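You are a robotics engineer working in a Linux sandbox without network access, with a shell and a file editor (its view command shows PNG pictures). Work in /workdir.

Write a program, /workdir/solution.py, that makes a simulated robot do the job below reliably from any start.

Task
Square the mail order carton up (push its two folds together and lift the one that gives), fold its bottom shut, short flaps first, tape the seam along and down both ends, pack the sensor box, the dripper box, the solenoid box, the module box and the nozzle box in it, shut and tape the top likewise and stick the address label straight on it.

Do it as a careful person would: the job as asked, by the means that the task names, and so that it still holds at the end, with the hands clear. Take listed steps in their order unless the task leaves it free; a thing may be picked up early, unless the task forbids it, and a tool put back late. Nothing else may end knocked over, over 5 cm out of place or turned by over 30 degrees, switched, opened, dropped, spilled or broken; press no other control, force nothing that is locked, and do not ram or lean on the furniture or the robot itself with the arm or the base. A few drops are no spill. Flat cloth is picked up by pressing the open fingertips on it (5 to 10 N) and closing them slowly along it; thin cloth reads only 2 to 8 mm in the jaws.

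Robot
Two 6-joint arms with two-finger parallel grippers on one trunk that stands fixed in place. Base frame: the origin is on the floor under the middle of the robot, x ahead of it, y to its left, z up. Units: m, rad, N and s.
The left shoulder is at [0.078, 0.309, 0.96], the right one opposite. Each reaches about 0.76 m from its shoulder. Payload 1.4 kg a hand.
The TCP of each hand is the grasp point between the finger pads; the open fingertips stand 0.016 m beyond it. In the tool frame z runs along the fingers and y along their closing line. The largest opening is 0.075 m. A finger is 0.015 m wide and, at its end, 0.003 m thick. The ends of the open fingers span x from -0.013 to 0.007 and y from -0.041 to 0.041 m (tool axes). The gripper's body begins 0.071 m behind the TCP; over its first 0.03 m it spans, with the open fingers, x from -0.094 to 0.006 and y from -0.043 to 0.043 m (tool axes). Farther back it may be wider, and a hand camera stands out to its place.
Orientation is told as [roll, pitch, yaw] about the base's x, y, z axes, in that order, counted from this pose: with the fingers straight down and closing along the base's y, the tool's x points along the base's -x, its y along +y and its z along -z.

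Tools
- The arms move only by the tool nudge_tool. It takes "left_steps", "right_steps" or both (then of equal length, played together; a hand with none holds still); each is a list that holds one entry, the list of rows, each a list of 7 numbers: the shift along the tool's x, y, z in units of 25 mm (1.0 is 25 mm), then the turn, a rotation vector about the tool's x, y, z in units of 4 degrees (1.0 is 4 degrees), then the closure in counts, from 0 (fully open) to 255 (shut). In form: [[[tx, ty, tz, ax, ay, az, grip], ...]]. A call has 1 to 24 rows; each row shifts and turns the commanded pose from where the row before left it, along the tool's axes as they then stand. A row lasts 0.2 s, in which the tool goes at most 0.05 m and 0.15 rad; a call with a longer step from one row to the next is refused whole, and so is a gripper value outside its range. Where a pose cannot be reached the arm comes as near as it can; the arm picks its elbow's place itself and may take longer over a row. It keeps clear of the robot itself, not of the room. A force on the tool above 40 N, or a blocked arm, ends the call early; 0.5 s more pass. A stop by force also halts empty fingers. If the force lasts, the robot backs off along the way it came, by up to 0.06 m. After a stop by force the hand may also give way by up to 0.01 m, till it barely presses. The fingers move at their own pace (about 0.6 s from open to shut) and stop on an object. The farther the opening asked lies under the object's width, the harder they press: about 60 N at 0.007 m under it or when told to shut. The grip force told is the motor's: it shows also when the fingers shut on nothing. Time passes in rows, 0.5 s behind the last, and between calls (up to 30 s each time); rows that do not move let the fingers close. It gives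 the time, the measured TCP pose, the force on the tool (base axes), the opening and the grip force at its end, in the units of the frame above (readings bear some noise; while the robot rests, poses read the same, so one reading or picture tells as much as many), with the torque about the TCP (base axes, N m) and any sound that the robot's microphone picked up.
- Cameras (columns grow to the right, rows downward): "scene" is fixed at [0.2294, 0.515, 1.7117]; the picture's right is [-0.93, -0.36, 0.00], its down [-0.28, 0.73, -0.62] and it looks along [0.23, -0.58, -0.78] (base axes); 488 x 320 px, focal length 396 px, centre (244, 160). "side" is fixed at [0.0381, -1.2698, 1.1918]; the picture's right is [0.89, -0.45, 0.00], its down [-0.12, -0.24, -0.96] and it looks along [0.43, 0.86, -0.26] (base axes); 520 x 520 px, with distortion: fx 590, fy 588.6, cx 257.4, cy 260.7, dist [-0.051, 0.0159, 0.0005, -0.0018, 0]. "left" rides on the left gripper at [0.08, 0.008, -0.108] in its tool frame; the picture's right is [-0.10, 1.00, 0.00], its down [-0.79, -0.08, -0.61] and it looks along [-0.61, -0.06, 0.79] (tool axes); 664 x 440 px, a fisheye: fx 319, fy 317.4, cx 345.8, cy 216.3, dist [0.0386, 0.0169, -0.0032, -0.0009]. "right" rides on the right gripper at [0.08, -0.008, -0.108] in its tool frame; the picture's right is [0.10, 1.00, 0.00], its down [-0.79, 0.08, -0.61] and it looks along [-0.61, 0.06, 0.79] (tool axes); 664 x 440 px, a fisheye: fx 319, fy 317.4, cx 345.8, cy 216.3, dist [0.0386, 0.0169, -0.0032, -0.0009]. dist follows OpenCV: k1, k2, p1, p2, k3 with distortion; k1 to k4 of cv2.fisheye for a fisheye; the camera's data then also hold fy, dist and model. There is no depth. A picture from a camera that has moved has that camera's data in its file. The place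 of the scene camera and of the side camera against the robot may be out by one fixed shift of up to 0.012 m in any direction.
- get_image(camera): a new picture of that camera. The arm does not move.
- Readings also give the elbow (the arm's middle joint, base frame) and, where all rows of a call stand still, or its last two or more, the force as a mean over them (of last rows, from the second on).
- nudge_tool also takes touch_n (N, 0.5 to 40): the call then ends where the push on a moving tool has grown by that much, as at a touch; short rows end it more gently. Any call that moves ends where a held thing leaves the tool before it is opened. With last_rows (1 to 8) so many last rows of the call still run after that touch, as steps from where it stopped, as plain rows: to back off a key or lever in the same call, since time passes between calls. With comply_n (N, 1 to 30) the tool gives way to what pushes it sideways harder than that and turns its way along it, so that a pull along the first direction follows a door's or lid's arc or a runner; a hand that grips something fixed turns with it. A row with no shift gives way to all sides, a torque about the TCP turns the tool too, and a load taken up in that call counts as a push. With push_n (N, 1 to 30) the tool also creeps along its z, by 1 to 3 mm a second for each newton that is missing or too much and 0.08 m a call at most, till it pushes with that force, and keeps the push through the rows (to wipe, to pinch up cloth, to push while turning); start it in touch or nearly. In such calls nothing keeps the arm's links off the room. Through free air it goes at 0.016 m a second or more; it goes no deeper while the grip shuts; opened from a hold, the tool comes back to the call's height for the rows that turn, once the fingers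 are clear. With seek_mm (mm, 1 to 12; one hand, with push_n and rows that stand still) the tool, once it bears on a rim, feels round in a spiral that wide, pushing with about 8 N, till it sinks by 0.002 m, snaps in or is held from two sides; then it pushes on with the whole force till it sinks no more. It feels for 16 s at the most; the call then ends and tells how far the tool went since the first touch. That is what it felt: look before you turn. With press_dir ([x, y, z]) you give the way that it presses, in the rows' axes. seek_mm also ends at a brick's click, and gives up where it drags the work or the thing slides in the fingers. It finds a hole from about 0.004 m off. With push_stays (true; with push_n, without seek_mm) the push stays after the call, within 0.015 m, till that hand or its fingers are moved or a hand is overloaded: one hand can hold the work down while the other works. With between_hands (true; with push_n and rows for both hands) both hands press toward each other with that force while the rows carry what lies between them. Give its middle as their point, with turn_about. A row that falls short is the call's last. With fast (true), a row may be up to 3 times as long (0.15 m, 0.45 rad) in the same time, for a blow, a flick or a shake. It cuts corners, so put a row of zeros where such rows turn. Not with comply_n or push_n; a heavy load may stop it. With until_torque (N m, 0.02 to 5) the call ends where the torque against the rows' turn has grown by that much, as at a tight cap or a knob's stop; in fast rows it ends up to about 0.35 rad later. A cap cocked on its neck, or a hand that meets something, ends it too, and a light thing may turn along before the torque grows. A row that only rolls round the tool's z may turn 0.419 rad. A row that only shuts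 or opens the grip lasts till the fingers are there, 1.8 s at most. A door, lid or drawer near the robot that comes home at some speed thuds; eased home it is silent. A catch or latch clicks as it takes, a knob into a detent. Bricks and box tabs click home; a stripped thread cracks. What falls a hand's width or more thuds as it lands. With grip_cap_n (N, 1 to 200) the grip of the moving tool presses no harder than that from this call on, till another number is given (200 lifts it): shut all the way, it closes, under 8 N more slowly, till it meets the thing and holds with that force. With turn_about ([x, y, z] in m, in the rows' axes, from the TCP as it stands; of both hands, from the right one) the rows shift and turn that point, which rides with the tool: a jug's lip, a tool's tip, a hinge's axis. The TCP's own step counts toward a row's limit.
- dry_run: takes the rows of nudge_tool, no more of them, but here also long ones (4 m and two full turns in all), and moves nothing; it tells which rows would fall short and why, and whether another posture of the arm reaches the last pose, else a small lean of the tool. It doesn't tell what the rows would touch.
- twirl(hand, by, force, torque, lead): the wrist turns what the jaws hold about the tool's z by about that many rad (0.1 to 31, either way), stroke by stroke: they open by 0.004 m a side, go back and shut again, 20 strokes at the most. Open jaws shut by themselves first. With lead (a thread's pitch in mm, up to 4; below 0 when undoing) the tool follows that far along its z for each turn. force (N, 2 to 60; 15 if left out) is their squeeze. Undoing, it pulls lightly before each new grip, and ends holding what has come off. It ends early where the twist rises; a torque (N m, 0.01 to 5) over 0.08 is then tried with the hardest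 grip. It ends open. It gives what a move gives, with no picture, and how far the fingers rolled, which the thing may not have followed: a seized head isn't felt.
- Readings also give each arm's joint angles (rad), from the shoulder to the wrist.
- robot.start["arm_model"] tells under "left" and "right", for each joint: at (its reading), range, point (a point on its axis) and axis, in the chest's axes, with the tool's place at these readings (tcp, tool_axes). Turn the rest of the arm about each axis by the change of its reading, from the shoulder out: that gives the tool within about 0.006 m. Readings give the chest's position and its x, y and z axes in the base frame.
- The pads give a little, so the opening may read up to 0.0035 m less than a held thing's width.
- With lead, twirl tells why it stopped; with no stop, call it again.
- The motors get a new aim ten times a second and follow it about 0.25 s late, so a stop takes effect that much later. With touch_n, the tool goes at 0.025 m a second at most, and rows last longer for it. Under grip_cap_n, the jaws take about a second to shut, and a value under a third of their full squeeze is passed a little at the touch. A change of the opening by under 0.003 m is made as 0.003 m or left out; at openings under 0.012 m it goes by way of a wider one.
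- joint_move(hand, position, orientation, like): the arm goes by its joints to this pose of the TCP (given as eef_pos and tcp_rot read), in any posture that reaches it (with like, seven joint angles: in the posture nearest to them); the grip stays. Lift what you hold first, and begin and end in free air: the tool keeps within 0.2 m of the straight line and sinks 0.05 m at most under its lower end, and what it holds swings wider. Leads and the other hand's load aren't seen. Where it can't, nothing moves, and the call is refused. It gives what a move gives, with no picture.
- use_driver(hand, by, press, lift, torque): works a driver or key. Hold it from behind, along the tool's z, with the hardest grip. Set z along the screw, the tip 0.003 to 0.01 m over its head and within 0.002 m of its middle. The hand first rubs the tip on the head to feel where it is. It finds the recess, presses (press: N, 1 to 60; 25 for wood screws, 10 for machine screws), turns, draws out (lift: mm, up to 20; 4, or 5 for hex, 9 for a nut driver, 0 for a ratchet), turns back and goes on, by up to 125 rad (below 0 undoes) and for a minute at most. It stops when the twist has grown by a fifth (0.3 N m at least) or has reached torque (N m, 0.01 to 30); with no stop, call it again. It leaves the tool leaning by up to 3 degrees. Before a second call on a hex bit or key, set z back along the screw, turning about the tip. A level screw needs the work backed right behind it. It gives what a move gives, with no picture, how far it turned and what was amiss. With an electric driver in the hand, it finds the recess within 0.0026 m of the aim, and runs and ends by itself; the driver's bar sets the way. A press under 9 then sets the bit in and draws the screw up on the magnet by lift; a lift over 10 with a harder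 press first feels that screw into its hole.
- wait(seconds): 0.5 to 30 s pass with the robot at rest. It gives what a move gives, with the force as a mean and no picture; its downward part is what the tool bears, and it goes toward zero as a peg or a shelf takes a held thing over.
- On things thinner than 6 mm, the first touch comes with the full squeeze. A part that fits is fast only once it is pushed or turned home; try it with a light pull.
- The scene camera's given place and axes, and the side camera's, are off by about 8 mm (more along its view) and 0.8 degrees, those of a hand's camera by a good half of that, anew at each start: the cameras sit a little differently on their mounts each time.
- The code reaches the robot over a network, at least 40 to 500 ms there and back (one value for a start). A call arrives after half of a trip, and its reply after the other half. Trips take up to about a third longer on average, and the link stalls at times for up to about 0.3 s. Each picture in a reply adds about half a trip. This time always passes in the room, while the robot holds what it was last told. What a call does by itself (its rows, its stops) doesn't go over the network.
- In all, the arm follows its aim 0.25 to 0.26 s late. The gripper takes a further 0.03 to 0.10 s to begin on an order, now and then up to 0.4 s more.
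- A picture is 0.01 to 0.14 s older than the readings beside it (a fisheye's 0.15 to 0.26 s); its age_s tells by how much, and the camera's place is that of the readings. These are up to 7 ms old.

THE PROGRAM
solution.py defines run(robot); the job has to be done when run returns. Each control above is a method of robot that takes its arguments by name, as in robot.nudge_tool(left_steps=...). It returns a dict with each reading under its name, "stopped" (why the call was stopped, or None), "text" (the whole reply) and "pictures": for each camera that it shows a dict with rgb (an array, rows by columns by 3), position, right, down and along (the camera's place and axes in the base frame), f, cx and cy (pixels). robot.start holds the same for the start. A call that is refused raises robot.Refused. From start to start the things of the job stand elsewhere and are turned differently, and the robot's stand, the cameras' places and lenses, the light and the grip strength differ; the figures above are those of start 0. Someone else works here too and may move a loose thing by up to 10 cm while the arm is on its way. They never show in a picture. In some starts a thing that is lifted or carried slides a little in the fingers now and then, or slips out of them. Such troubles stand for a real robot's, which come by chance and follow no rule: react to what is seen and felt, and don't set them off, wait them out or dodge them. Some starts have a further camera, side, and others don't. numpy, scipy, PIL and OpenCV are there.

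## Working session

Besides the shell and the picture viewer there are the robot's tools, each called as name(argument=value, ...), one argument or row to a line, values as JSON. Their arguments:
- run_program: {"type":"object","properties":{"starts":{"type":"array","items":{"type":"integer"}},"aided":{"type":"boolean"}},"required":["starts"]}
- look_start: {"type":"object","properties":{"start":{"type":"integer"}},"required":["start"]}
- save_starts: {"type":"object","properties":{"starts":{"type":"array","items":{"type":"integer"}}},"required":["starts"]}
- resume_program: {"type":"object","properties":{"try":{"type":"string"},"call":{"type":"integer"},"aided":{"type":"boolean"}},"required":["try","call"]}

Start 0 reads:
time_s: 0.0
left_eef_pos: [0.28, 0.4305, 0.9552]
left_tcp_rot: [-0.014, 0.021, 0.014]
left_contact_force: [0.1, 0.0, 0.3]
left_moment: [-0.03, 0.02, 0.03]
left_finger_gap: 0.075
left_gripper_force: 0.0
left_joint angles: [-0.464, 0.113, 0.0, 1.808, 1.244, 1.567, -0.449]
left_elbow: [0.1048, 0.3219, 1.222]
right_eef_pos: [0.3282, -0.222, 0.9769]
right_tcp_rot: [0.003, -0.008, 0.01]
right_contact_force: [-0.5, -0.2, -0.1]
right_moment: [0.01, -0.03, -0.03]
right_finger_gap: 0.075
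right_gripper_force: 0.0
right_joint angles: [0.246, 0.18, 0.0, 1.639, 1.312, 1.569, 0.236]
right_elbow: [0.125, -0.284, 1.22]
chest position: [-0.0002, -0.0001, 0.96]
chest axes: [[1.0, -0.0002, 0.0], [0.0002, 1.0, 0.0], [0.0, 0.0, 1.0]]
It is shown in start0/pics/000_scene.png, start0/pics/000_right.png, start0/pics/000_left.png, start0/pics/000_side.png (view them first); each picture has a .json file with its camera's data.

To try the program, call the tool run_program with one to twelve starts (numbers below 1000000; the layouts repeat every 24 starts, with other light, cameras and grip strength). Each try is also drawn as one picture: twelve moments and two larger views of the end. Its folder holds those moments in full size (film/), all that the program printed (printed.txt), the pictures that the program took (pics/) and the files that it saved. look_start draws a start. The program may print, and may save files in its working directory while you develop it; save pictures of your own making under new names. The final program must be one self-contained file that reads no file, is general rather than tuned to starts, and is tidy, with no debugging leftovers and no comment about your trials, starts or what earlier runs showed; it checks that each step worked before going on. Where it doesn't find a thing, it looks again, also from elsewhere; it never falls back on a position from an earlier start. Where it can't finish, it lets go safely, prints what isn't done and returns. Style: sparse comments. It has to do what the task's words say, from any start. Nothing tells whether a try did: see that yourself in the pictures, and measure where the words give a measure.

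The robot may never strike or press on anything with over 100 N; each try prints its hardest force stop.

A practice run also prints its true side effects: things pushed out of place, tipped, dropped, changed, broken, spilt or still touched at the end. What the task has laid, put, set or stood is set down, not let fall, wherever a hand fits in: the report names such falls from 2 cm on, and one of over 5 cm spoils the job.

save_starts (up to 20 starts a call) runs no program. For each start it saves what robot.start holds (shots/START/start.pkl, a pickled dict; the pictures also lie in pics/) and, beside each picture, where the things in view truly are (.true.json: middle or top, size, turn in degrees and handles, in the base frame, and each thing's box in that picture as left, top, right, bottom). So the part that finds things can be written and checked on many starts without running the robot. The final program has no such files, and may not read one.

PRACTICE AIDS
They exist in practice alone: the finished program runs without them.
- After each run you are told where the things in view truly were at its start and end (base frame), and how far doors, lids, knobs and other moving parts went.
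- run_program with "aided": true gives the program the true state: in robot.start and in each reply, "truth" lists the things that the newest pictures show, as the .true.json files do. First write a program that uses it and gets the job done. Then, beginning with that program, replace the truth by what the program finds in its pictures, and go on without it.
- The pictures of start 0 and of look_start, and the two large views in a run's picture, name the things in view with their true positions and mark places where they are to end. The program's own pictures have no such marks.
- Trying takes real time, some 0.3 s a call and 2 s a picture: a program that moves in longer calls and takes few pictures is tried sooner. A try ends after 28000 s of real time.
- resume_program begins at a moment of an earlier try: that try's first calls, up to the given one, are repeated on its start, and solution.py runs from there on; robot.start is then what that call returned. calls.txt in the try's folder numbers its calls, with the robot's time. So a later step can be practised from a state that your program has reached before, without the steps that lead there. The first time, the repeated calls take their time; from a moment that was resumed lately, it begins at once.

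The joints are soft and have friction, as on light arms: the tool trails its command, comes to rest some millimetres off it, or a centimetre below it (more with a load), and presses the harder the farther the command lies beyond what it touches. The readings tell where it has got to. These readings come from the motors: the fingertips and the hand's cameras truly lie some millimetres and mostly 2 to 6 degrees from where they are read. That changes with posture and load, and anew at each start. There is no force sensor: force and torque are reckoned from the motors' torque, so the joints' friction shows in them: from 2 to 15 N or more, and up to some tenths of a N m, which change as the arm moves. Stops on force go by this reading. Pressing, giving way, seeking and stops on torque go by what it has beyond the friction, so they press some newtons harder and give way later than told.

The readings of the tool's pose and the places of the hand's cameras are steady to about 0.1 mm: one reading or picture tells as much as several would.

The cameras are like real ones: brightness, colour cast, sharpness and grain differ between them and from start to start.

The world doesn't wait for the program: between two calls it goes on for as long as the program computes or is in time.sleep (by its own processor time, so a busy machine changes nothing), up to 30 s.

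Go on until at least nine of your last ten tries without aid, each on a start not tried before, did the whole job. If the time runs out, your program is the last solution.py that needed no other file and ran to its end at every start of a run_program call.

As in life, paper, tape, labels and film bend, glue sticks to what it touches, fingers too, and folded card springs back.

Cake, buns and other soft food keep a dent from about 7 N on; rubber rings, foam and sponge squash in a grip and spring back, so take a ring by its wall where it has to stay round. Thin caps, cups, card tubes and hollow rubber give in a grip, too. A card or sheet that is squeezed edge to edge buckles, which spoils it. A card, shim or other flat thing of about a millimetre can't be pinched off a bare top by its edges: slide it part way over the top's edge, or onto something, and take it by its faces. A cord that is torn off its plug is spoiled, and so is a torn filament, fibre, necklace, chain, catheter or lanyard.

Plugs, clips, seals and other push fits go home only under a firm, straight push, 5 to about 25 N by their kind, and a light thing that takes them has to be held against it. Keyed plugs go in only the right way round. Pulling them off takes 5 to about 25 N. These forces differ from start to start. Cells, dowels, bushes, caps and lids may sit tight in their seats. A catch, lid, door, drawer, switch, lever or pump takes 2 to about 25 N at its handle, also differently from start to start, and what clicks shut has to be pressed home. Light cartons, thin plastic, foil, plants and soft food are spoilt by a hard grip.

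```bash
cd /workdir; ls -laR . | head -60; cat start0/pics/*.json; nproc; free -g; python3 --version; pip list 2>/dev/null | head -60
```

```text
.:
total 16
drwxr-xr-x  4 agent agent 4096 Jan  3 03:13 .
drwxr-xr-x 22 root  root  4096 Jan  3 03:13 ..
drwxr-xr-x  2 agent agent 4096 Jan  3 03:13 pics
drwxr-xr-x  3 agent agent 4096 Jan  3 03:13 start0

./pics:
total 8
drwxr-xr-x 2 agent agent 4096 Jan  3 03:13 .
drwxr-xr-x 4 agent agent 4096 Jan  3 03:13 ..

./start0:
total 12
drwxr-xr-x 3 agent agent 4096 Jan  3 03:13 .
drwxr-xr-x 4 agent agent 4096 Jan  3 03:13 ..
drwxr-xr-x 2 agent agent 4096 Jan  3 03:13 pics

./start0/pics:
total 1528
drwxr-xr-x 2 agent agent   4096 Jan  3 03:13 .
drwxr-xr-x 3 agent agent   4096 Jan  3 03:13 ..
-rw-r--r-- 1 agent agent    276 Jan  1  1970 000_left.json
-rw-r--r-- 1 agent agent 428622 Jan  1  1970 000_left.png
-rw-r--r-- 1 agent agent    276 Jan  1  1970 000_right.json
-rw-r--r-- 1 agent agent 369643 Jan  1  1970 000_right.png
-rw-r--r-- 1 agent agent    198 Jan  1  1970 000_scene.json
-rw-r--r-- 1 agent agent 274389 Jan  1  1970 000_scene.png
-rw-r--r-- 1 agent agent    276 Jan  1  1970 000_side.json
-rw-r--r-- 1 agent agent 460044 Jan  1  1970 000_side.png
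{"position": [0.202, 0.4383, 1.0643], "right": [0.0824, 0.9965, -0.0166], "down": [0.8005, -0.0562, 0.5966], "along": [0.5936, -0.0624, -0.8024], "f": 319.0, "cx": 345.8, "cy": 216.3, "fy": 317.4, "dist": [0.0386, 0.0169, -0.0032, -0.0009], "model": "fisheye", "age_s": 0.231}{"position": [0.2478, -0.2322, 1.0848], "right": [-0.1082, 0.9942, 0.0025], "down": [0.7811, 0.0835, 0.6188], "along": [0.6149, 0.0689, -0.7856], "f": 319.0, "cx": 345.8, "cy": 216.3, "fy": 317.4, "dist": [0.0386, 0.0169, -0.0032, -0.0009], "model": "fisheye", "age_s": 0.195}{"position": [0.2294, 0.515, 1.7117], "right": [-0.9325, -0.3611, 0.0], "down": [-0.2821, 0.7284, -0.6243], "along": [0.2255, -0.5822, -0.7812], "f": 396.4, "cx": 244.0, "cy": 160.0, "age_s": 0.111}{"position": [0.0381, -1.2698, 1.1918], "right": [0.8939, -0.4482, 0.0], "down": [-0.1188, -0.2368, -0.9643], "along": [0.4322, 0.862, -0.2649], "f": 590.0, "cx": 257.4, "cy": 260.7, "fy": 588.6, "dist": [-0.051, 0.0159, 0.0005, -0.0018, 0], "model": "radial", "age_s": 0.099}2
               total        used        free      shared  buff/cache   available
Mem:               3           0           3           0           0           3
Swap:              0           0           0
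Python 3.13.15
```

View /workdir/start0/pics/000_scene.png

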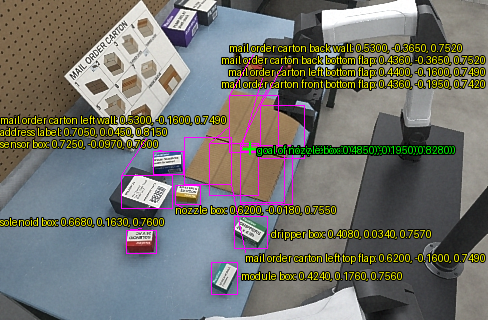

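View /workdir/start0/pics/000_right.png

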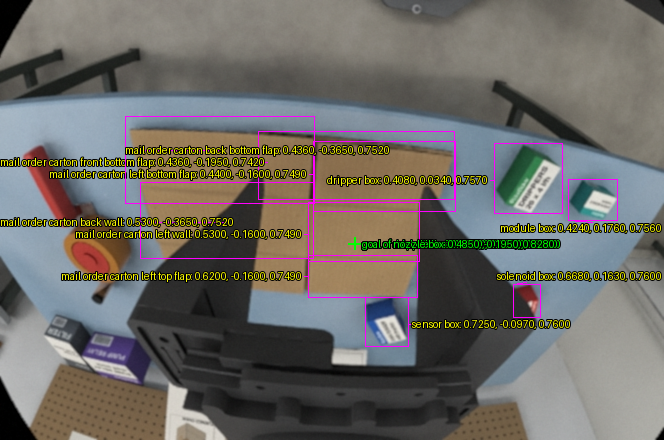

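View /workdir/start0/pics/000_left.png

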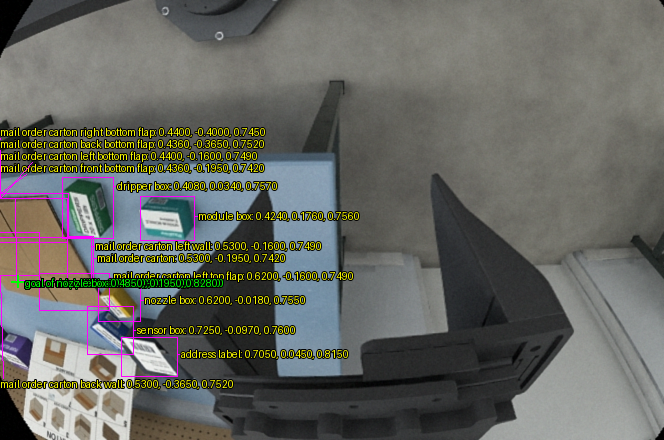

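View /workdir/start0/pics/000_side.png

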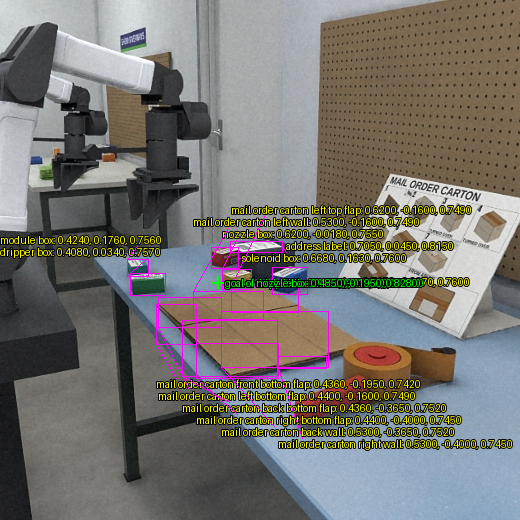

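save_starts(
  starts=[0,1,2,3,4,5,6,7,8,9,10,11,12,13,14,15,16,17,18,19],
)

```text
shots/0: start.pkl, pics/000_scene.true.json, pics/000_right.true.json, pics/000_left.true.json, pics/000_side.true.json
shots/1: start.pkl, pics/000_scene.true.json, pics/000_right.true.json, pics/000_left.true.json, pics/000_side.true.json
shots/2: start.pkl, pics/000_scene.true.json, pics/000_right.true.json, pics/000_left.true.json, pics/000_side.true.json
shots/3: start.pkl, pics/000_scene.true.json, pics/000_right.true.json, pics/000_left.true.json, pics/000_side.true.json
shots/4: start.pkl, pics/000_scene.true.json, pics/000_right.true.json, pics/000_left.true.json, pics/000_side.true.json
shots/5: start.pkl, pics/000_scene.true.json, pics/000_right.true.json, pics/000_left.true.json, pics/000_side.true.json
shots/6: start.pkl, pics/000_scene.true.json, pics/000_right.true.json, pics/000_left.true.json, pics/000_side.true.json
shots/7: start.pkl, pics/000_scene.true.json, pics/000_right.true.json, pics/000_left.true.json, pics/000_side.true.json
shots/8: start.pkl, pics/000_scene.true.json, pics/000_right.true.json, pics/000_left.true.json, pics/000_side.true.json
shots/9: start.pkl, pics/000_scene.true.json, pics/000_right.true.json, pics/000_left.true.json, pics/000_side.true.json
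shots/10: start.pkl, pics/000_scene.true.json, pics/000_right.true.json, pics/000_left.true.json, pics/000_side.true.json
shots/11: start.pkl, pics/000_scene.true.json, pics/000_right.true.json, pics/000_left.true.json, pics/000_side.true.json
shots/12: start.pkl, pics/000_scene.true.json, pics/000_right.true.json, pics/000_left.true.json, pics/000_side.true.json
shots/13: start.pkl, pics/000_scene.true.json, pics/000_right.true.json, pics/000_left.true.json, pics/000_side.true.json
shots/14: start.pkl, pics/000_scene.true.json, pics/000_right.true.json, pics/000_left.true.json, pics/000_side.true.json
shots/15: start.pkl, pics/000_scene.true.json, pics/000_right.true.json, pics/000_left.true.json, pics/000_side.true.json
shots/16: start.pkl, pics/000_scene.true.json, pics/000_right.true.json, pics/000_left.true.json, pics/000_side.true.json
shots/17: start.pkl, pics/000_scene.true.json, pics/000_right.true.json, pics/000_left.true.json, pics/000_side.true.json
shots/18: start.pkl, pics/000_scene.true.json, pics/000_right.true.json, pics/000_left.true.json, pics/000_side.true.json
shots/19: start.pkl, pics/000_scene.true.json, pics/000_right.true.json, pics/000_left.true.json, pics/000_side.true.json
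```

```bash
cd /workdir; ls -R shots | head -30; python3 -c "
import numpy, scipy, cv2, PIL; print(numpy.__version__, scipy.__version__, cv2.__version__, PIL.__version__)"; python3 -c "import matplotlib" ; python3 -c "import mujoco"; which gcc g++
```

```text
shots:
0
1
10
11
12
13
14
15
16
17
18
19
2
3
4
5
6
7
8
9

shots/0:
pics
start.pkl

shots/0/pics:
000_left.json
000_left.png
000_left.true.json
2.3.5 1.16.1 4.12.0 12.3.0Traceback (most recent call last):
  File "<string>", line 1, in <module>
    import matplotlib
ModuleNotFoundError: No module named 'matplotlib'
which: no gcc in (/usr/local/sbin:/usr/local/bin:/usr/sbin:/usr/bin:/sbin:/bin)
which: no g++ in (/usr/local/sbin:/usr/local/bin:/usr/sbin:/usr/bin:/sbin:/bin)
```

save_starts(
  starts=[20,21,22,23],
)

```text
shots/20: start.pkl, pics/000_scene.true.json, pics/000_right.true.json, pics/000_left.true.json, pics/000_side.true.json
shots/21: start.pkl, pics/000_scene.true.json, pics/000_right.true.json, pics/000_left.true.json, pics/000_side.true.json
shots/22: start.pkl, pics/000_scene.true.json, pics/000_right.true.json, pics/000_left.true.json, pics/000_side.true.json
shots/23: start.pkl, pics/000_scene.true.json, pics/000_right.true.json, pics/000_left.true.json, pics/000_side.true.json
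```

```bash
cd /workdir; cat shots/0/pics/000_scene.true.json; echo; python3 -c "
import pickle
d=pickle.load(open('shots/0/start.pkl','rb'))
for k,v in d.items():
    if k=='pictures':
        for c,p in v.items(): print(c,{a:(b.shape if a=='rgb' else b) for a,b in p.items()})
    else: print(k,':',v)
"; python3 -c "import mujoco; print(mujoco.__version__)"; ls /usr/local/lib/python3.13/site-packages
```

```text
{"time_s": 0.0, "things": [{"name": "mail order carton", "centre": [0.53, -0.195, 0.742], "size": [0.24, 0.101, 0.004], "yaw": -90.0, "tilt": 0, "foot_top_z": [0.74, 0.743]}, {"name": "sensor box", "centre": [0.725, -0.097, 0.76], "size": [0.085, 0.05, 0.04], "yaw": -152.0, "tilt": 0, "foot_top_z": [0.74, 0.78], "box": [153, 151, 183, 174]}, {"name": "mail order carton inside", "top": [0.485, -0.195, 0.828], "size": [0.228, 0.158], "yaw": -90.0}, {"name": "dripper box", "centre": [0.408, 0.034, 0.757], "size": [0.075, 0.048, 0.035], "yaw": 169.0, "tilt": 0, "foot_top_z": [0.74, 0.775], "box": [234, 216, 267, 248]}, {"name": "solenoid box", "centre": [0.668, 0.163, 0.76], "size": [0.065, 0.045, 0.04], "yaw": 23.0, "tilt": 0, "foot_top_z": [0.74, 0.78], "box": [126, 230, 156, 253]}, {"name": "module box", "centre": [0.424, 0.176, 0.756], "size": [0.06, 0.042, 0.032], "yaw": -95.0, "tilt": 0, "foot_top_z": [0.74, 0.772], "box": [211, 262, 237, 294]}, {"name": "nozzle box", "centre": [0.62, -0.018, 0.755], "size": [0.06, 0.04, 0.03], "yaw": 13.0, "tilt": 0, "foot_top_z": [0.74, 0.77], "box": [175, 185, 200, 204]}, {"name": "address label", "centre": [0.705, 0.045, 0.815], "size": [0.076, 0.114, 0.0], "yaw": -90.0, "tilt": 0, "foot_top_z": [0.814, 0.816], "box": [121, 175, 172, 208]}, {"name": "mail order carton front bottom flap", "centre": [0.436, -0.195, 0.742],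 "handles": [[0.401, -0.156, 0.742]], "moves": "turns", "axis": [0.0, 1.0, 0.0], "pivot": [0.479, -0.195, 0.742], "now": 0.0, "shut_open": [90.0, 0.0], "box": [240, 145, 292, 204]}, {"name": "mail order carton left bottom flap", "centre": [0.44, -0.16, 0.749], "handles": [[0.405, -0.187, 0.75]], "moves": "turns", "axis": [0.0, -1.0, 0.03], "pivot": [0.483, -0.16, 0.749], "now": 0.0, "shut_open": [90.0, 0.0], "box": [240, 151, 284, 202]}, {"name": "mail order carton back bottom flap", "centre": [0.436, -0.365, 0.752], "handles": [[0.401, -0.404, 0.752]], "moves": "turns", "axis": [0.0, -1.0, 0.0], "pivot": [0.479, -0.365, 0.752], "now": 0.0, "shut_open": [90.0, 0.0], "box": [260, 105, 304, 158]}, {"name": "mail order carton left wall", "centre": [0.53, -0.16, 0.749], "moves": "turns", "axis": [-1.0, 0.0, 0.0], "pivot": [0.53, -0.245, 0.75], "now": 2.0, "shut_open": [90.0, 0.0], "box": [209, 143, 258, 195]}, {"name": "mail order carton right bottom flap", "centre": [0.44, -0.4, 0.745], "handles": [[0.405, -0.373, 0.744]], "moves": "turns", "axis": [0.0, 1.0, -0.03], "pivot": [0.483, -0.4, 0.745], "now": -0.0, "shut_open": [90.0, 0.0]}, {"name": "mail order carton back wall", "centre": [0.53, -0.365, 0.752], "moves": "turns", "axis": [-1.0, 0.0, 0.0], "pivot": [0.53, -0.485, 0.75], "now": 178.0, "shut_open": [90.0, 0.0], "box": [229, 95, 278, 152]}, {"name": "mail order carton right wall", "centre": [0.53, -0.4, 0.745], "moves": "turns", "axis": [-1.0, 0.0, 0.0], "pivot": [0.53, -0.315, 0.743], "now": 2.0, "shut_open": [90.0, 0.0]}, {"name": "mail order carton left top flap", "centre": [0.62, -0.16, 0.749], "handles": [[0.655, -0.16, 0.749]], "moves": "turns", "axis": [0.0, 1.0, -0.03], "pivot": [0.577, -0.16, 0.749], "now": 0.0, "shut_open": [90.0, 0.0], "box": [184, 137,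 231, 184]}]}
stopped : None
text : time_s: 0.0
left_eef_pos: [0.28, 0.4305, 0.9552]
left_tcp_rot: [-0.014, 0.021, 0.014]
left_contact_force: [0.1, 0.0, 0.3]
left_moment: [-0.03, 0.02, 0.03]
left_finger_gap: 0.075
left_gripper_force: 0.0
left_joint angles: [-0.464, 0.113, 0.0, 1.808, 1.244, 1.567, -0.449]
left_elbow: [0.1048, 0.3219, 1.222]
right_eef_pos: [0.3282, -0.222, 0.9769]
right_tcp_rot: [0.003, -0.008, 0.01]
right_contact_force: [-0.5, -0.2, -0.1]
right_moment: [0.01, -0.03, -0.03]
right_finger_gap: 0.075
right_gripper_force: 0.0
right_joint angles: [0.246, 0.18, 0.0, 1.639, 1.312, 1.569, 0.236]
right_elbow: [0.125, -0.284, 1.22]
chest position: [-0.0002, -0.0001, 0.96]
chest axes: [[1.0, -0.0002, 0.0], [0.0002, 1.0, 0.0], [0.0, 0.0, 1.0]]
time_s : 0.0
left_eef_pos : [0.28, 0.4305, 0.9552]
left_tcp_rot : [-0.014, 0.021, 0.014]
left_contact_force : [0.1, 0.0, 0.3]
left_moment : [-0.03, 0.02, 0.03]
left_finger_gap : 0.075
left_gripper_force : 0.0
left_joint angles : [-0.464, 0.113, 0.0, 1.808, 1.244, 1.567, -0.449]
left_elbow : [0.1048, 0.3219, 1.222]
right_eef_pos : [0.3282, -0.222, 0.9769]
right_tcp_rot : [0.003, -0.008, 0.01]
right_contact_force : [-0.5, -0.2, -0.1]
right_moment : [0.01, -0.03, -0.03]
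right_finger_gap : 0.075
right_gripper_force : 0.0
right_joint angles : [0.246, 0.18, 0.0, 1.639, 1.312, 1.569, 0.236]
right_elbow : [0.125, -0.284, 1.22]
chest position : [-0.0002, -0.0001, 0.96]
chest axes : [[1.0, -0.0002, 0.0], [0.0002, 1.0, 0.0], [0.0, 0.0, 1.0]]
scene {'position': array([0.2294, 0.515 , 1.7117]), 'right': array([-0.9325, -0.3611,  0.    ]), 'down': array([-0.2821,  0.7284, -0.6243]), 'along': array([ 0.2255, -0.5822, -0.7812]), 'f': 396.4, 'cx': 244.0, 'cy': 160.0, 'age_s': 0.111, 'rgb': (320, 488, 3)}
right {'position': array([ 0.2478, -0.2322,  1.0848]), 'right': array([-0.1082,  0.9942,  0.0025]), 'down': array([0.7811, 0.0835, 0.6188]), 'along': array([ 0.6149,  0.0689, -0.7856]), 'f': 319.0, 'cx': 345.8, 'cy': 216.3, 'fy': 317.4, 'dist': array([ 0.0386,  0.0169, -0.0032, -0.0009]), 'model': 'fisheye', 'age_s': 0.195, 'rgb': (440, 664, 3)}
left {'position': array([0.202 , 0.4383, 1.0643]), 'right': array([ 0.0824,  0.9965, -0.0166]), 'down': array([ 0.8005, -0.0562,  0.5966]), 'along': array([ 0.5936, -0.0624, -0.8024]), 'f': 319.0, 'cx': 345.8, 'cy': 216.3, 'fy': 317.4, 'dist': array([ 0.0386,  0.0169, -0.0032, -0.0009]), 'model': 'fisheye', 'age_s': 0.231, 'rgb': (440, 664, 3)}
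side {'position': array([ 0.0381, -1.2698,  1.1918]), 'right': array([ 0.8939, -0.4482,  0.    ]), 'down': array([-0.1188, -0.2368, -0.9643]), 'along': array([ 0.4322,  0.862 , -0.2649]), 'f': 590.0, 'cx': 257.4, 'cy': 260.7, 'fy': 588.6, 'dist': array([-0.051 ,  0.0159,  0.0005, -0.0018,  0.    ]), 'model': 'radial', 'age_s': 0.099, 'rgb': (520, 520, 3)}
arm_model : {'left': {'at': [-0.46356, 0.11292, 0.0, 1.80851, 1.24407, 1.56731, -0.44872], 'range': [[-2.58309, 3.01942], [-1.53589, 2.05949], [0.0, 0.0], [0.03491, 3.05433], [-1.53589, 1.53589], [0.03491, 3.10669], [-2.05949, 2.05949]], 'point': [[0.06, 0.3, -0.0409], [0.0779, 0.3089, 0.0], [0.0779, 0.3089, 0.0], [0.1045, 0.3222, 0.2623], [0.3288, 0.4343, 0.2345], [0.3625, 0.4512, 0.1596], [0.3265, 0.4331, 0.1252]], 'axis': [[0.0, 0.0, -1.0], [-0.4471, 0.8945, 0.0], [0.0, 0.0, 0.0], [-0.4471, 0.8945, 0.0], [-0.4471, 0.8945, 0.0], [0.8942, 0.447, -0.024], [0.02, 0.0138, 0.9997]], 'slides': [False, False, False, False, False, False, False], 'tcp': [0.2799, 0.4306, -0.0049], 'tool_axes': [[-0.9997, -0.0148, 0.0202], [-0.015, 0.9998, -0.0135], [-0.02, -0.0138, -0.9997]]}, 'right': {'at': [0.24574, 0.18029, 0.0, 1.63869, 1.31319, 1.56888, 0.2351], 'range': [[-2.58309, 3.01942], [-1.53589, 2.05949], [0.0, 0.0], [0.03491, 3.05433], [-1.53589, 1.53589], [0.03491, 3.10669], [-2.05949, 2.05949]], 'point': [[0.06, -0.3, -0.0409], [0.0794, -0.2951, 0.0], [0.0794, -0.2951, 0.0], [0.1253, -0.2836, 0.2597], [0.37, -0.2222, 0.2577], [0.409, -0.2125, 0.1841], [0.371, -0.2219, 0.1484]], 'axis': [[0.0, 0.0, 1.0], [-0.2433, 0.97, 0.0], [0.0, 0.0, 0.0], [-0.2433, 0.97, 0.0], [-0.2433, 0.97, 0.0], [-0.9699, -0.2433, -0.0094], [0.0087, 0.0042, -1.0]], 'slides': [False, False, False, False, False, False, False], 'tcp': [0.3281, -0.2218, 0.017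], 'tool_axes': [[-0.9999, -0.0106, -0.0087], [-0.0106, 0.9999, 0.0041], [0.0087, 0.0042, -1.0]]}}
```

```bash
cd /workdir; mkdir -p tmp; python3 -c "
import pickle, cv2, numpy as np
d=pickle.load(open('shots/0/start.pkl','rb'))
for c,p in d['pictures'].items():
    im=cv2.resize(p['rgb'][...,::-1],None,fx=2.5,fy=2.5,interpolation=cv2.INTER_CUBIC)
    cv2.imwrite(f'tmp/s0_{c}.png',im)
"; for c in right left side; do python3 -c "
import json
for t in json.load(open('shots/0/pics/000_$c.true.json'))['things']: print(t)
"; echo; done
```

```text
{'name': 'mail order carton', 'centre': [0.53, -0.195, 0.742], 'size': [0.24, 0.101, 0.004], 'yaw': -90.0, 'tilt': 0, 'foot_top_z': [0.74, 0.743]}
{'name': 'sensor box', 'centre': [0.725, -0.097, 0.76], 'size': [0.085, 0.05, 0.04], 'yaw': -152.0, 'tilt': 0, 'foot_top_z': [0.74, 0.78], 'box': [365, 297, 408, 346]}
{'name': 'mail order carton inside', 'top': [0.485, -0.195, 0.828], 'size': [0.228, 0.158], 'yaw': -90.0}
{'name': 'dripper box', 'centre': [0.408, 0.034, 0.757], 'size': [0.075, 0.048, 0.035], 'yaw': 169.0, 'tilt': 0, 'foot_top_z': [0.74, 0.775], 'box': [494, 143, 562, 213]}
{'name': 'solenoid box', 'centre': [0.668, 0.163, 0.76], 'size': [0.065, 0.045, 0.04], 'yaw': 23.0, 'tilt': 0, 'foot_top_z': [0.74, 0.78], 'box': [513, 284, 540, 317]}
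{'name': 'module box', 'centre': [0.424, 0.176, 0.756], 'size': [0.06, 0.042, 0.032], 'yaw': -95.0, 'tilt': 0, 'foot_top_z': [0.74, 0.772], 'box': [568, 179, 617, 220]}
{'name': 'nozzle box', 'centre': [0.62, -0.018, 0.755], 'size': [0.06, 0.04, 0.03], 'yaw': 13.0, 'tilt': 0, 'foot_top_z': [0.74, 0.77]}
{'name': 'address label', 'centre': [0.705, 0.045, 0.815], 'size': [0.076, 0.114, 0.0], 'yaw': -90.0, 'tilt': 0, 'foot_top_z': [0.814, 0.816]}
{'name': 'mail order carton front bottom flap', 'centre': [0.436, -0.195, 0.742], 'handles': [[0.401, -0.156, 0.742]], 'moves': 'turns', 'axis': [0.0, 1.0, 0.0], 'pivot': [0.479, -0.195, 0.742], 'now': 0.0, 'shut_open': [90.0, 0.0], 'box': [258, 131, 454, 199]}
{'name': 'mail order carton left bottom flap', 'centre': [0.44, -0.16, 0.749], 'handles': [[0.405, -0.187, 0.75]], 'moves': 'turns', 'axis': [0.0, -1.0, 0.03], 'pivot': [0.483, -0.16, 0.749], 'now': 0.0, 'shut_open': [90.0, 0.0], 'box': [313, 141, 455, 211]}
{'name': 'mail order carton back bottom flap', 'centre': [0.436, -0.365, 0.752], 'handles': [[0.401, -0.404, 0.752]], 'moves': 'turns', 'axis': [0.0, -1.0, 0.0], 'pivot': [0.479, -0.365, 0.752], 'now': 0.0, 'shut_open': [90.0, 0.0], 'box': [125, 116, 314, 203]}
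{'name': 'mail order carton left wall', 'centre': [0.53, -0.16, 0.749], 'moves': 'turns', 'axis': [-1.0, 0.0, 0.0], 'pivot': [0.53, -0.245, 0.75], 'now': 2.0, 'shut_open': [90.0, 0.0], 'box': [308, 202, 419, 261]}
{'name': 'mail order carton right bottom flap', 'centre': [0.44, -0.4, 0.745], 'handles': [[0.405, -0.373, 0.744]], 'moves': 'turns', 'axis': [0.0, 1.0, -0.03], 'pivot': [0.483, -0.4, 0.745], 'now': -0.0, 'shut_open': [90.0, 0.0]}
{'name': 'mail order carton back wall', 'centre': [0.53, -0.365, 0.752], 'moves': 'turns', 'axis': [-1.0, 0.0, 0.0], 'pivot': [0.53, -0.485, 0.75], 'now': 178.0, 'shut_open': [90.0, 0.0], 'box': [140, 182, 313, 258]}
{'name': 'mail order carton right wall', 'centre': [0.53, -0.4, 0.745], 'moves': 'turns', 'axis': [-1.0, 0.0, 0.0], 'pivot': [0.53, -0.315, 0.743], 'now': 2.0, 'shut_open': [90.0, 0.0]}
{'name': 'mail order carton left top flap', 'centre': [0.62, -0.16, 0.749], 'handles': [[0.655, -0.16, 0.749]], 'moves': 'turns', 'axis': [0.0, 1.0, -0.03], 'pivot': [0.577, -0.16, 0.749], 'now': 0.0, 'shut_open': [90.0, 0.0], 'box': [308, 255, 417, 297]}

{'name': 'mail order carton', 'centre': [0.53, -0.195, 0.742], 'size': [0.24, 0.101, 0.004], 'yaw': -90.0, 'tilt': 0, 'foot_top_z': [0.74, 0.743], 'box': [67, 236, 93, 280]}
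{'name': 'sensor box', 'centre': [0.725, -0.097, 0.76], 'size': [0.085, 0.05, 0.04], 'yaw': -152.0, 'tilt': 0, 'foot_top_z': [0.74, 0.78], 'box': [87, 306, 133, 354]}
{'name': 'mail order carton inside', 'top': [0.485, -0.195, 0.828], 'size': [0.228, 0.158], 'yaw': -90.0}
{'name': 'dripper box', 'centre': [0.408, 0.034, 0.757], 'size': [0.075, 0.048, 0.035], 'yaw': 169.0, 'tilt': 0, 'foot_top_z': [0.74, 0.775], 'box': [62, 177, 113, 238]}
{'name': 'solenoid box', 'centre': [0.668, 0.163, 0.76], 'size': [0.065, 0.045, 0.04], 'yaw': 23.0, 'tilt': 0, 'foot_top_z': [0.74, 0.78]}
{'name': 'module box', 'centre': [0.424, 0.176, 0.756], 'size': [0.06, 0.042, 0.032], 'yaw': -95.0, 'tilt': 0, 'foot_top_z': [0.74, 0.772], 'box': [140, 196, 194, 240]}
{'name': 'nozzle box', 'centre': [0.62, -0.018, 0.755], 'size': [0.06, 0.04, 0.03], 'yaw': 13.0, 'tilt': 0, 'foot_top_z': [0.74, 0.77], 'box': [98, 282, 140, 321]}
{'name': 'address label', 'centre': [0.705, 0.045, 0.815], 'size': [0.076, 0.114, 0.0], 'yaw': -90.0, 'tilt': 0, 'foot_top_z': [0.814, 0.816], 'box': [121, 337, 177, 376]}
{'name': 'mail order carton front bottom flap', 'centre': [0.436, -0.195, 0.742], 'handles': [[0.401, -0.156, 0.742]], 'moves': 'turns', 'axis': [0.0, 1.0, 0.0], 'pivot': [0.479, -0.195, 0.742], 'now': 0.0, 'shut_open': [90.0, 0.0], 'box': [-16, 193, 68, 237]}
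{'name': 'mail order carton left bottom flap', 'centre': [0.44, -0.16, 0.749], 'handles': [[0.405, -0.187, 0.75]], 'moves': 'turns', 'axis': [0.0, -1.0, 0.03], 'pivot': [0.483, -0.16, 0.749], 'now': 0.0, 'shut_open': [90.0, 0.0], 'box': [-3, 198, 67, 242]}
{'name': 'mail order carton back bottom flap', 'centre': [0.436, -0.365, 0.752], 'handles': [[0.401, -0.404, 0.752]], 'moves': 'turns', 'axis': [0.0, -1.0, 0.0], 'pivot': [0.479, -0.365, 0.752], 'now': 0.0, 'shut_open': [90.0, 0.0], 'box': [-41, 198, 15, 237]}
{'name': 'mail order carton left wall', 'centre': [0.53, -0.16, 0.749], 'moves': 'turns', 'axis': [-1.0, 0.0, 0.0], 'pivot': [0.53, -0.245, 0.75], 'now': 2.0, 'shut_open': [90.0, 0.0], 'box': [16, 237, 91, 280]}
{'name': 'mail order carton right bottom flap', 'centre': [0.44, -0.4, 0.745], 'handles': [[0.405, -0.373, 0.744]], 'moves': 'turns', 'axis': [0.0, 1.0, -0.03], 'pivot': [0.483, -0.4, 0.745], 'now': -0.0, 'shut_open': [90.0, 0.0], 'box': [-32, 200, -16, 201]}
{'name': 'mail order carton back wall', 'centre': [0.53, -0.365, 0.752], 'moves': 'turns', 'axis': [-1.0, 0.0, 0.0], 'pivot': [0.53, -0.485, 0.75], 'now': 178.0, 'shut_open': [90.0, 0.0], 'box': [-33, 232, 39, 275]}
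{'name': 'mail order carton right wall', 'centre': [0.53, -0.4, 0.745], 'moves': 'turns', 'axis': [-1.0, 0.0, 0.0], 'pivot': [0.53, -0.315, 0.743], 'now': 2.0, 'shut_open': [90.0, 0.0]}
{'name': 'mail order carton left top flap', 'centre': [0.62, -0.16, 0.749], 'handles': [[0.655, -0.16, 0.749]], 'moves': 'turns', 'axis': [0.0, 1.0, -0.03], 'pivot': [0.577, -0.16, 0.749], 'now': 0.0, 'shut_open': [90.0, 0.0], 'box': [39, 273, 109, 310]}

{'name': 'mail order carton', 'centre': [0.53, -0.195, 0.742], 'size': [0.24, 0.101, 0.004], 'yaw': -90.0, 'tilt': 0, 'foot_top_z': [0.74, 0.743]}
{'name': 'sensor box', 'centre': [0.725, -0.097, 0.76], 'size': [0.085, 0.05, 0.04], 'yaw': -152.0, 'tilt': 0, 'foot_top_z': [0.74, 0.78], 'box': [272, 267, 307, 294]}
{'name': 'mail order carton inside', 'top': [0.485, -0.195, 0.828], 'size': [0.228, 0.158], 'yaw': -90.0}
{'name': 'dripper box', 'centre': [0.408, 0.034, 0.757], 'size': [0.075, 0.048, 0.035], 'yaw': 169.0, 'tilt': 0, 'foot_top_z': [0.74, 0.775], 'box': [130, 273, 165, 295]}
{'name': 'solenoid box', 'centre': [0.668, 0.163, 0.76], 'size': [0.065, 0.045, 0.04], 'yaw': 23.0, 'tilt': 0, 'foot_top_z': [0.74, 0.78], 'box': [211, 247, 238, 268]}
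{'name': 'module box', 'centre': [0.424, 0.176, 0.756], 'size': [0.06, 0.042, 0.032], 'yaw': -95.0, 'tilt': 0, 'foot_top_z': [0.74, 0.772], 'box': [127, 259, 148, 276]}
{'name': 'nozzle box', 'centre': [0.62, -0.018, 0.755], 'size': [0.06, 0.04, 0.03], 'yaw': 13.0, 'tilt': 0, 'foot_top_z': [0.74, 0.77], 'box': [222, 269, 251, 289]}
{'name': 'address label', 'centre': [0.705, 0.045, 0.815], 'size': [0.076, 0.114, 0.0], 'yaw': -90.0, 'tilt': 0, 'foot_top_z': [0.814, 0.816], 'box': [230, 241, 282, 252]}
{'name': 'mail order carton front bottom flap', 'centre': [0.436, -0.195, 0.742], 'handles': [[0.401, -0.156, 0.742]], 'moves': 'turns', 'axis': [0.0, 1.0, 0.0], 'pivot': [0.479, -0.195, 0.742], 'now': 0.0, 'shut_open': [90.0, 0.0], 'box': [156, 304, 196, 344]}
{'name': 'mail order carton left bottom flap', 'centre': [0.44, -0.16, 0.749], 'handles': [[0.405, -0.187, 0.75]], 'moves': 'turns', 'axis': [0.0, -1.0, 0.03], 'pivot': [0.483, -0.16, 0.749], 'now': 0.0, 'shut_open': [90.0, 0.0], 'box': [158, 297, 221, 327]}
{'name': 'mail order carton back bottom flap', 'centre': [0.436, -0.365, 0.752], 'handles': [[0.401, -0.404, 0.752]], 'moves': 'turns', 'axis': [0.0, -1.0, 0.0], 'pivot': [0.479, -0.365, 0.752], 'now': 0.0, 'shut_open': [90.0, 0.0], 'box': [182, 320, 277, 376]}
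{'name': 'mail order carton left wall', 'centre': [0.53, -0.16, 0.749], 'moves': 'turns', 'axis': [-1.0, 0.0, 0.0], 'pivot': [0.53, -0.245, 0.75], 'now': 2.0, 'shut_open': [90.0, 0.0], 'box': [193, 291, 263, 319]}
{'name': 'mail order carton right bottom flap', 'centre': [0.44, -0.4, 0.745], 'handles': [[0.405, -0.373, 0.744]], 'moves': 'turns', 'axis': [0.0, 1.0, -0.03], 'pivot': [0.483, -0.4, 0.745], 'now': -0.0, 'shut_open': [90.0, 0.0], 'box': [196, 343, 278, 378]}
{'name': 'mail order carton back wall', 'centre': [0.53, -0.365, 0.752], 'moves': 'turns', 'axis': [-1.0, 0.0, 0.0], 'pivot': [0.53, -0.485, 0.75], 'now': 178.0, 'shut_open': [90.0, 0.0], 'box': [221, 311, 328, 367]}
{'name': 'mail order carton right wall', 'centre': [0.53, -0.4, 0.745], 'moves': 'turns', 'axis': [-1.0, 0.0, 0.0], 'pivot': [0.53, -0.315, 0.743], 'now': 2.0, 'shut_open': [90.0, 0.0], 'box': [278, 356, 326, 368]}
{'name': 'mail order carton left top flap', 'centre': [0.62, -0.16, 0.749], 'handles': [[0.655, -0.16, 0.749]], 'moves': 'turns', 'axis': [0.0, 1.0, -0.03], 'pivot': [0.577, -0.16, 0.749], 'now': 0.0, 'shut_open': [90.0, 0.0], 'box': [231, 286, 298, 312]}
```

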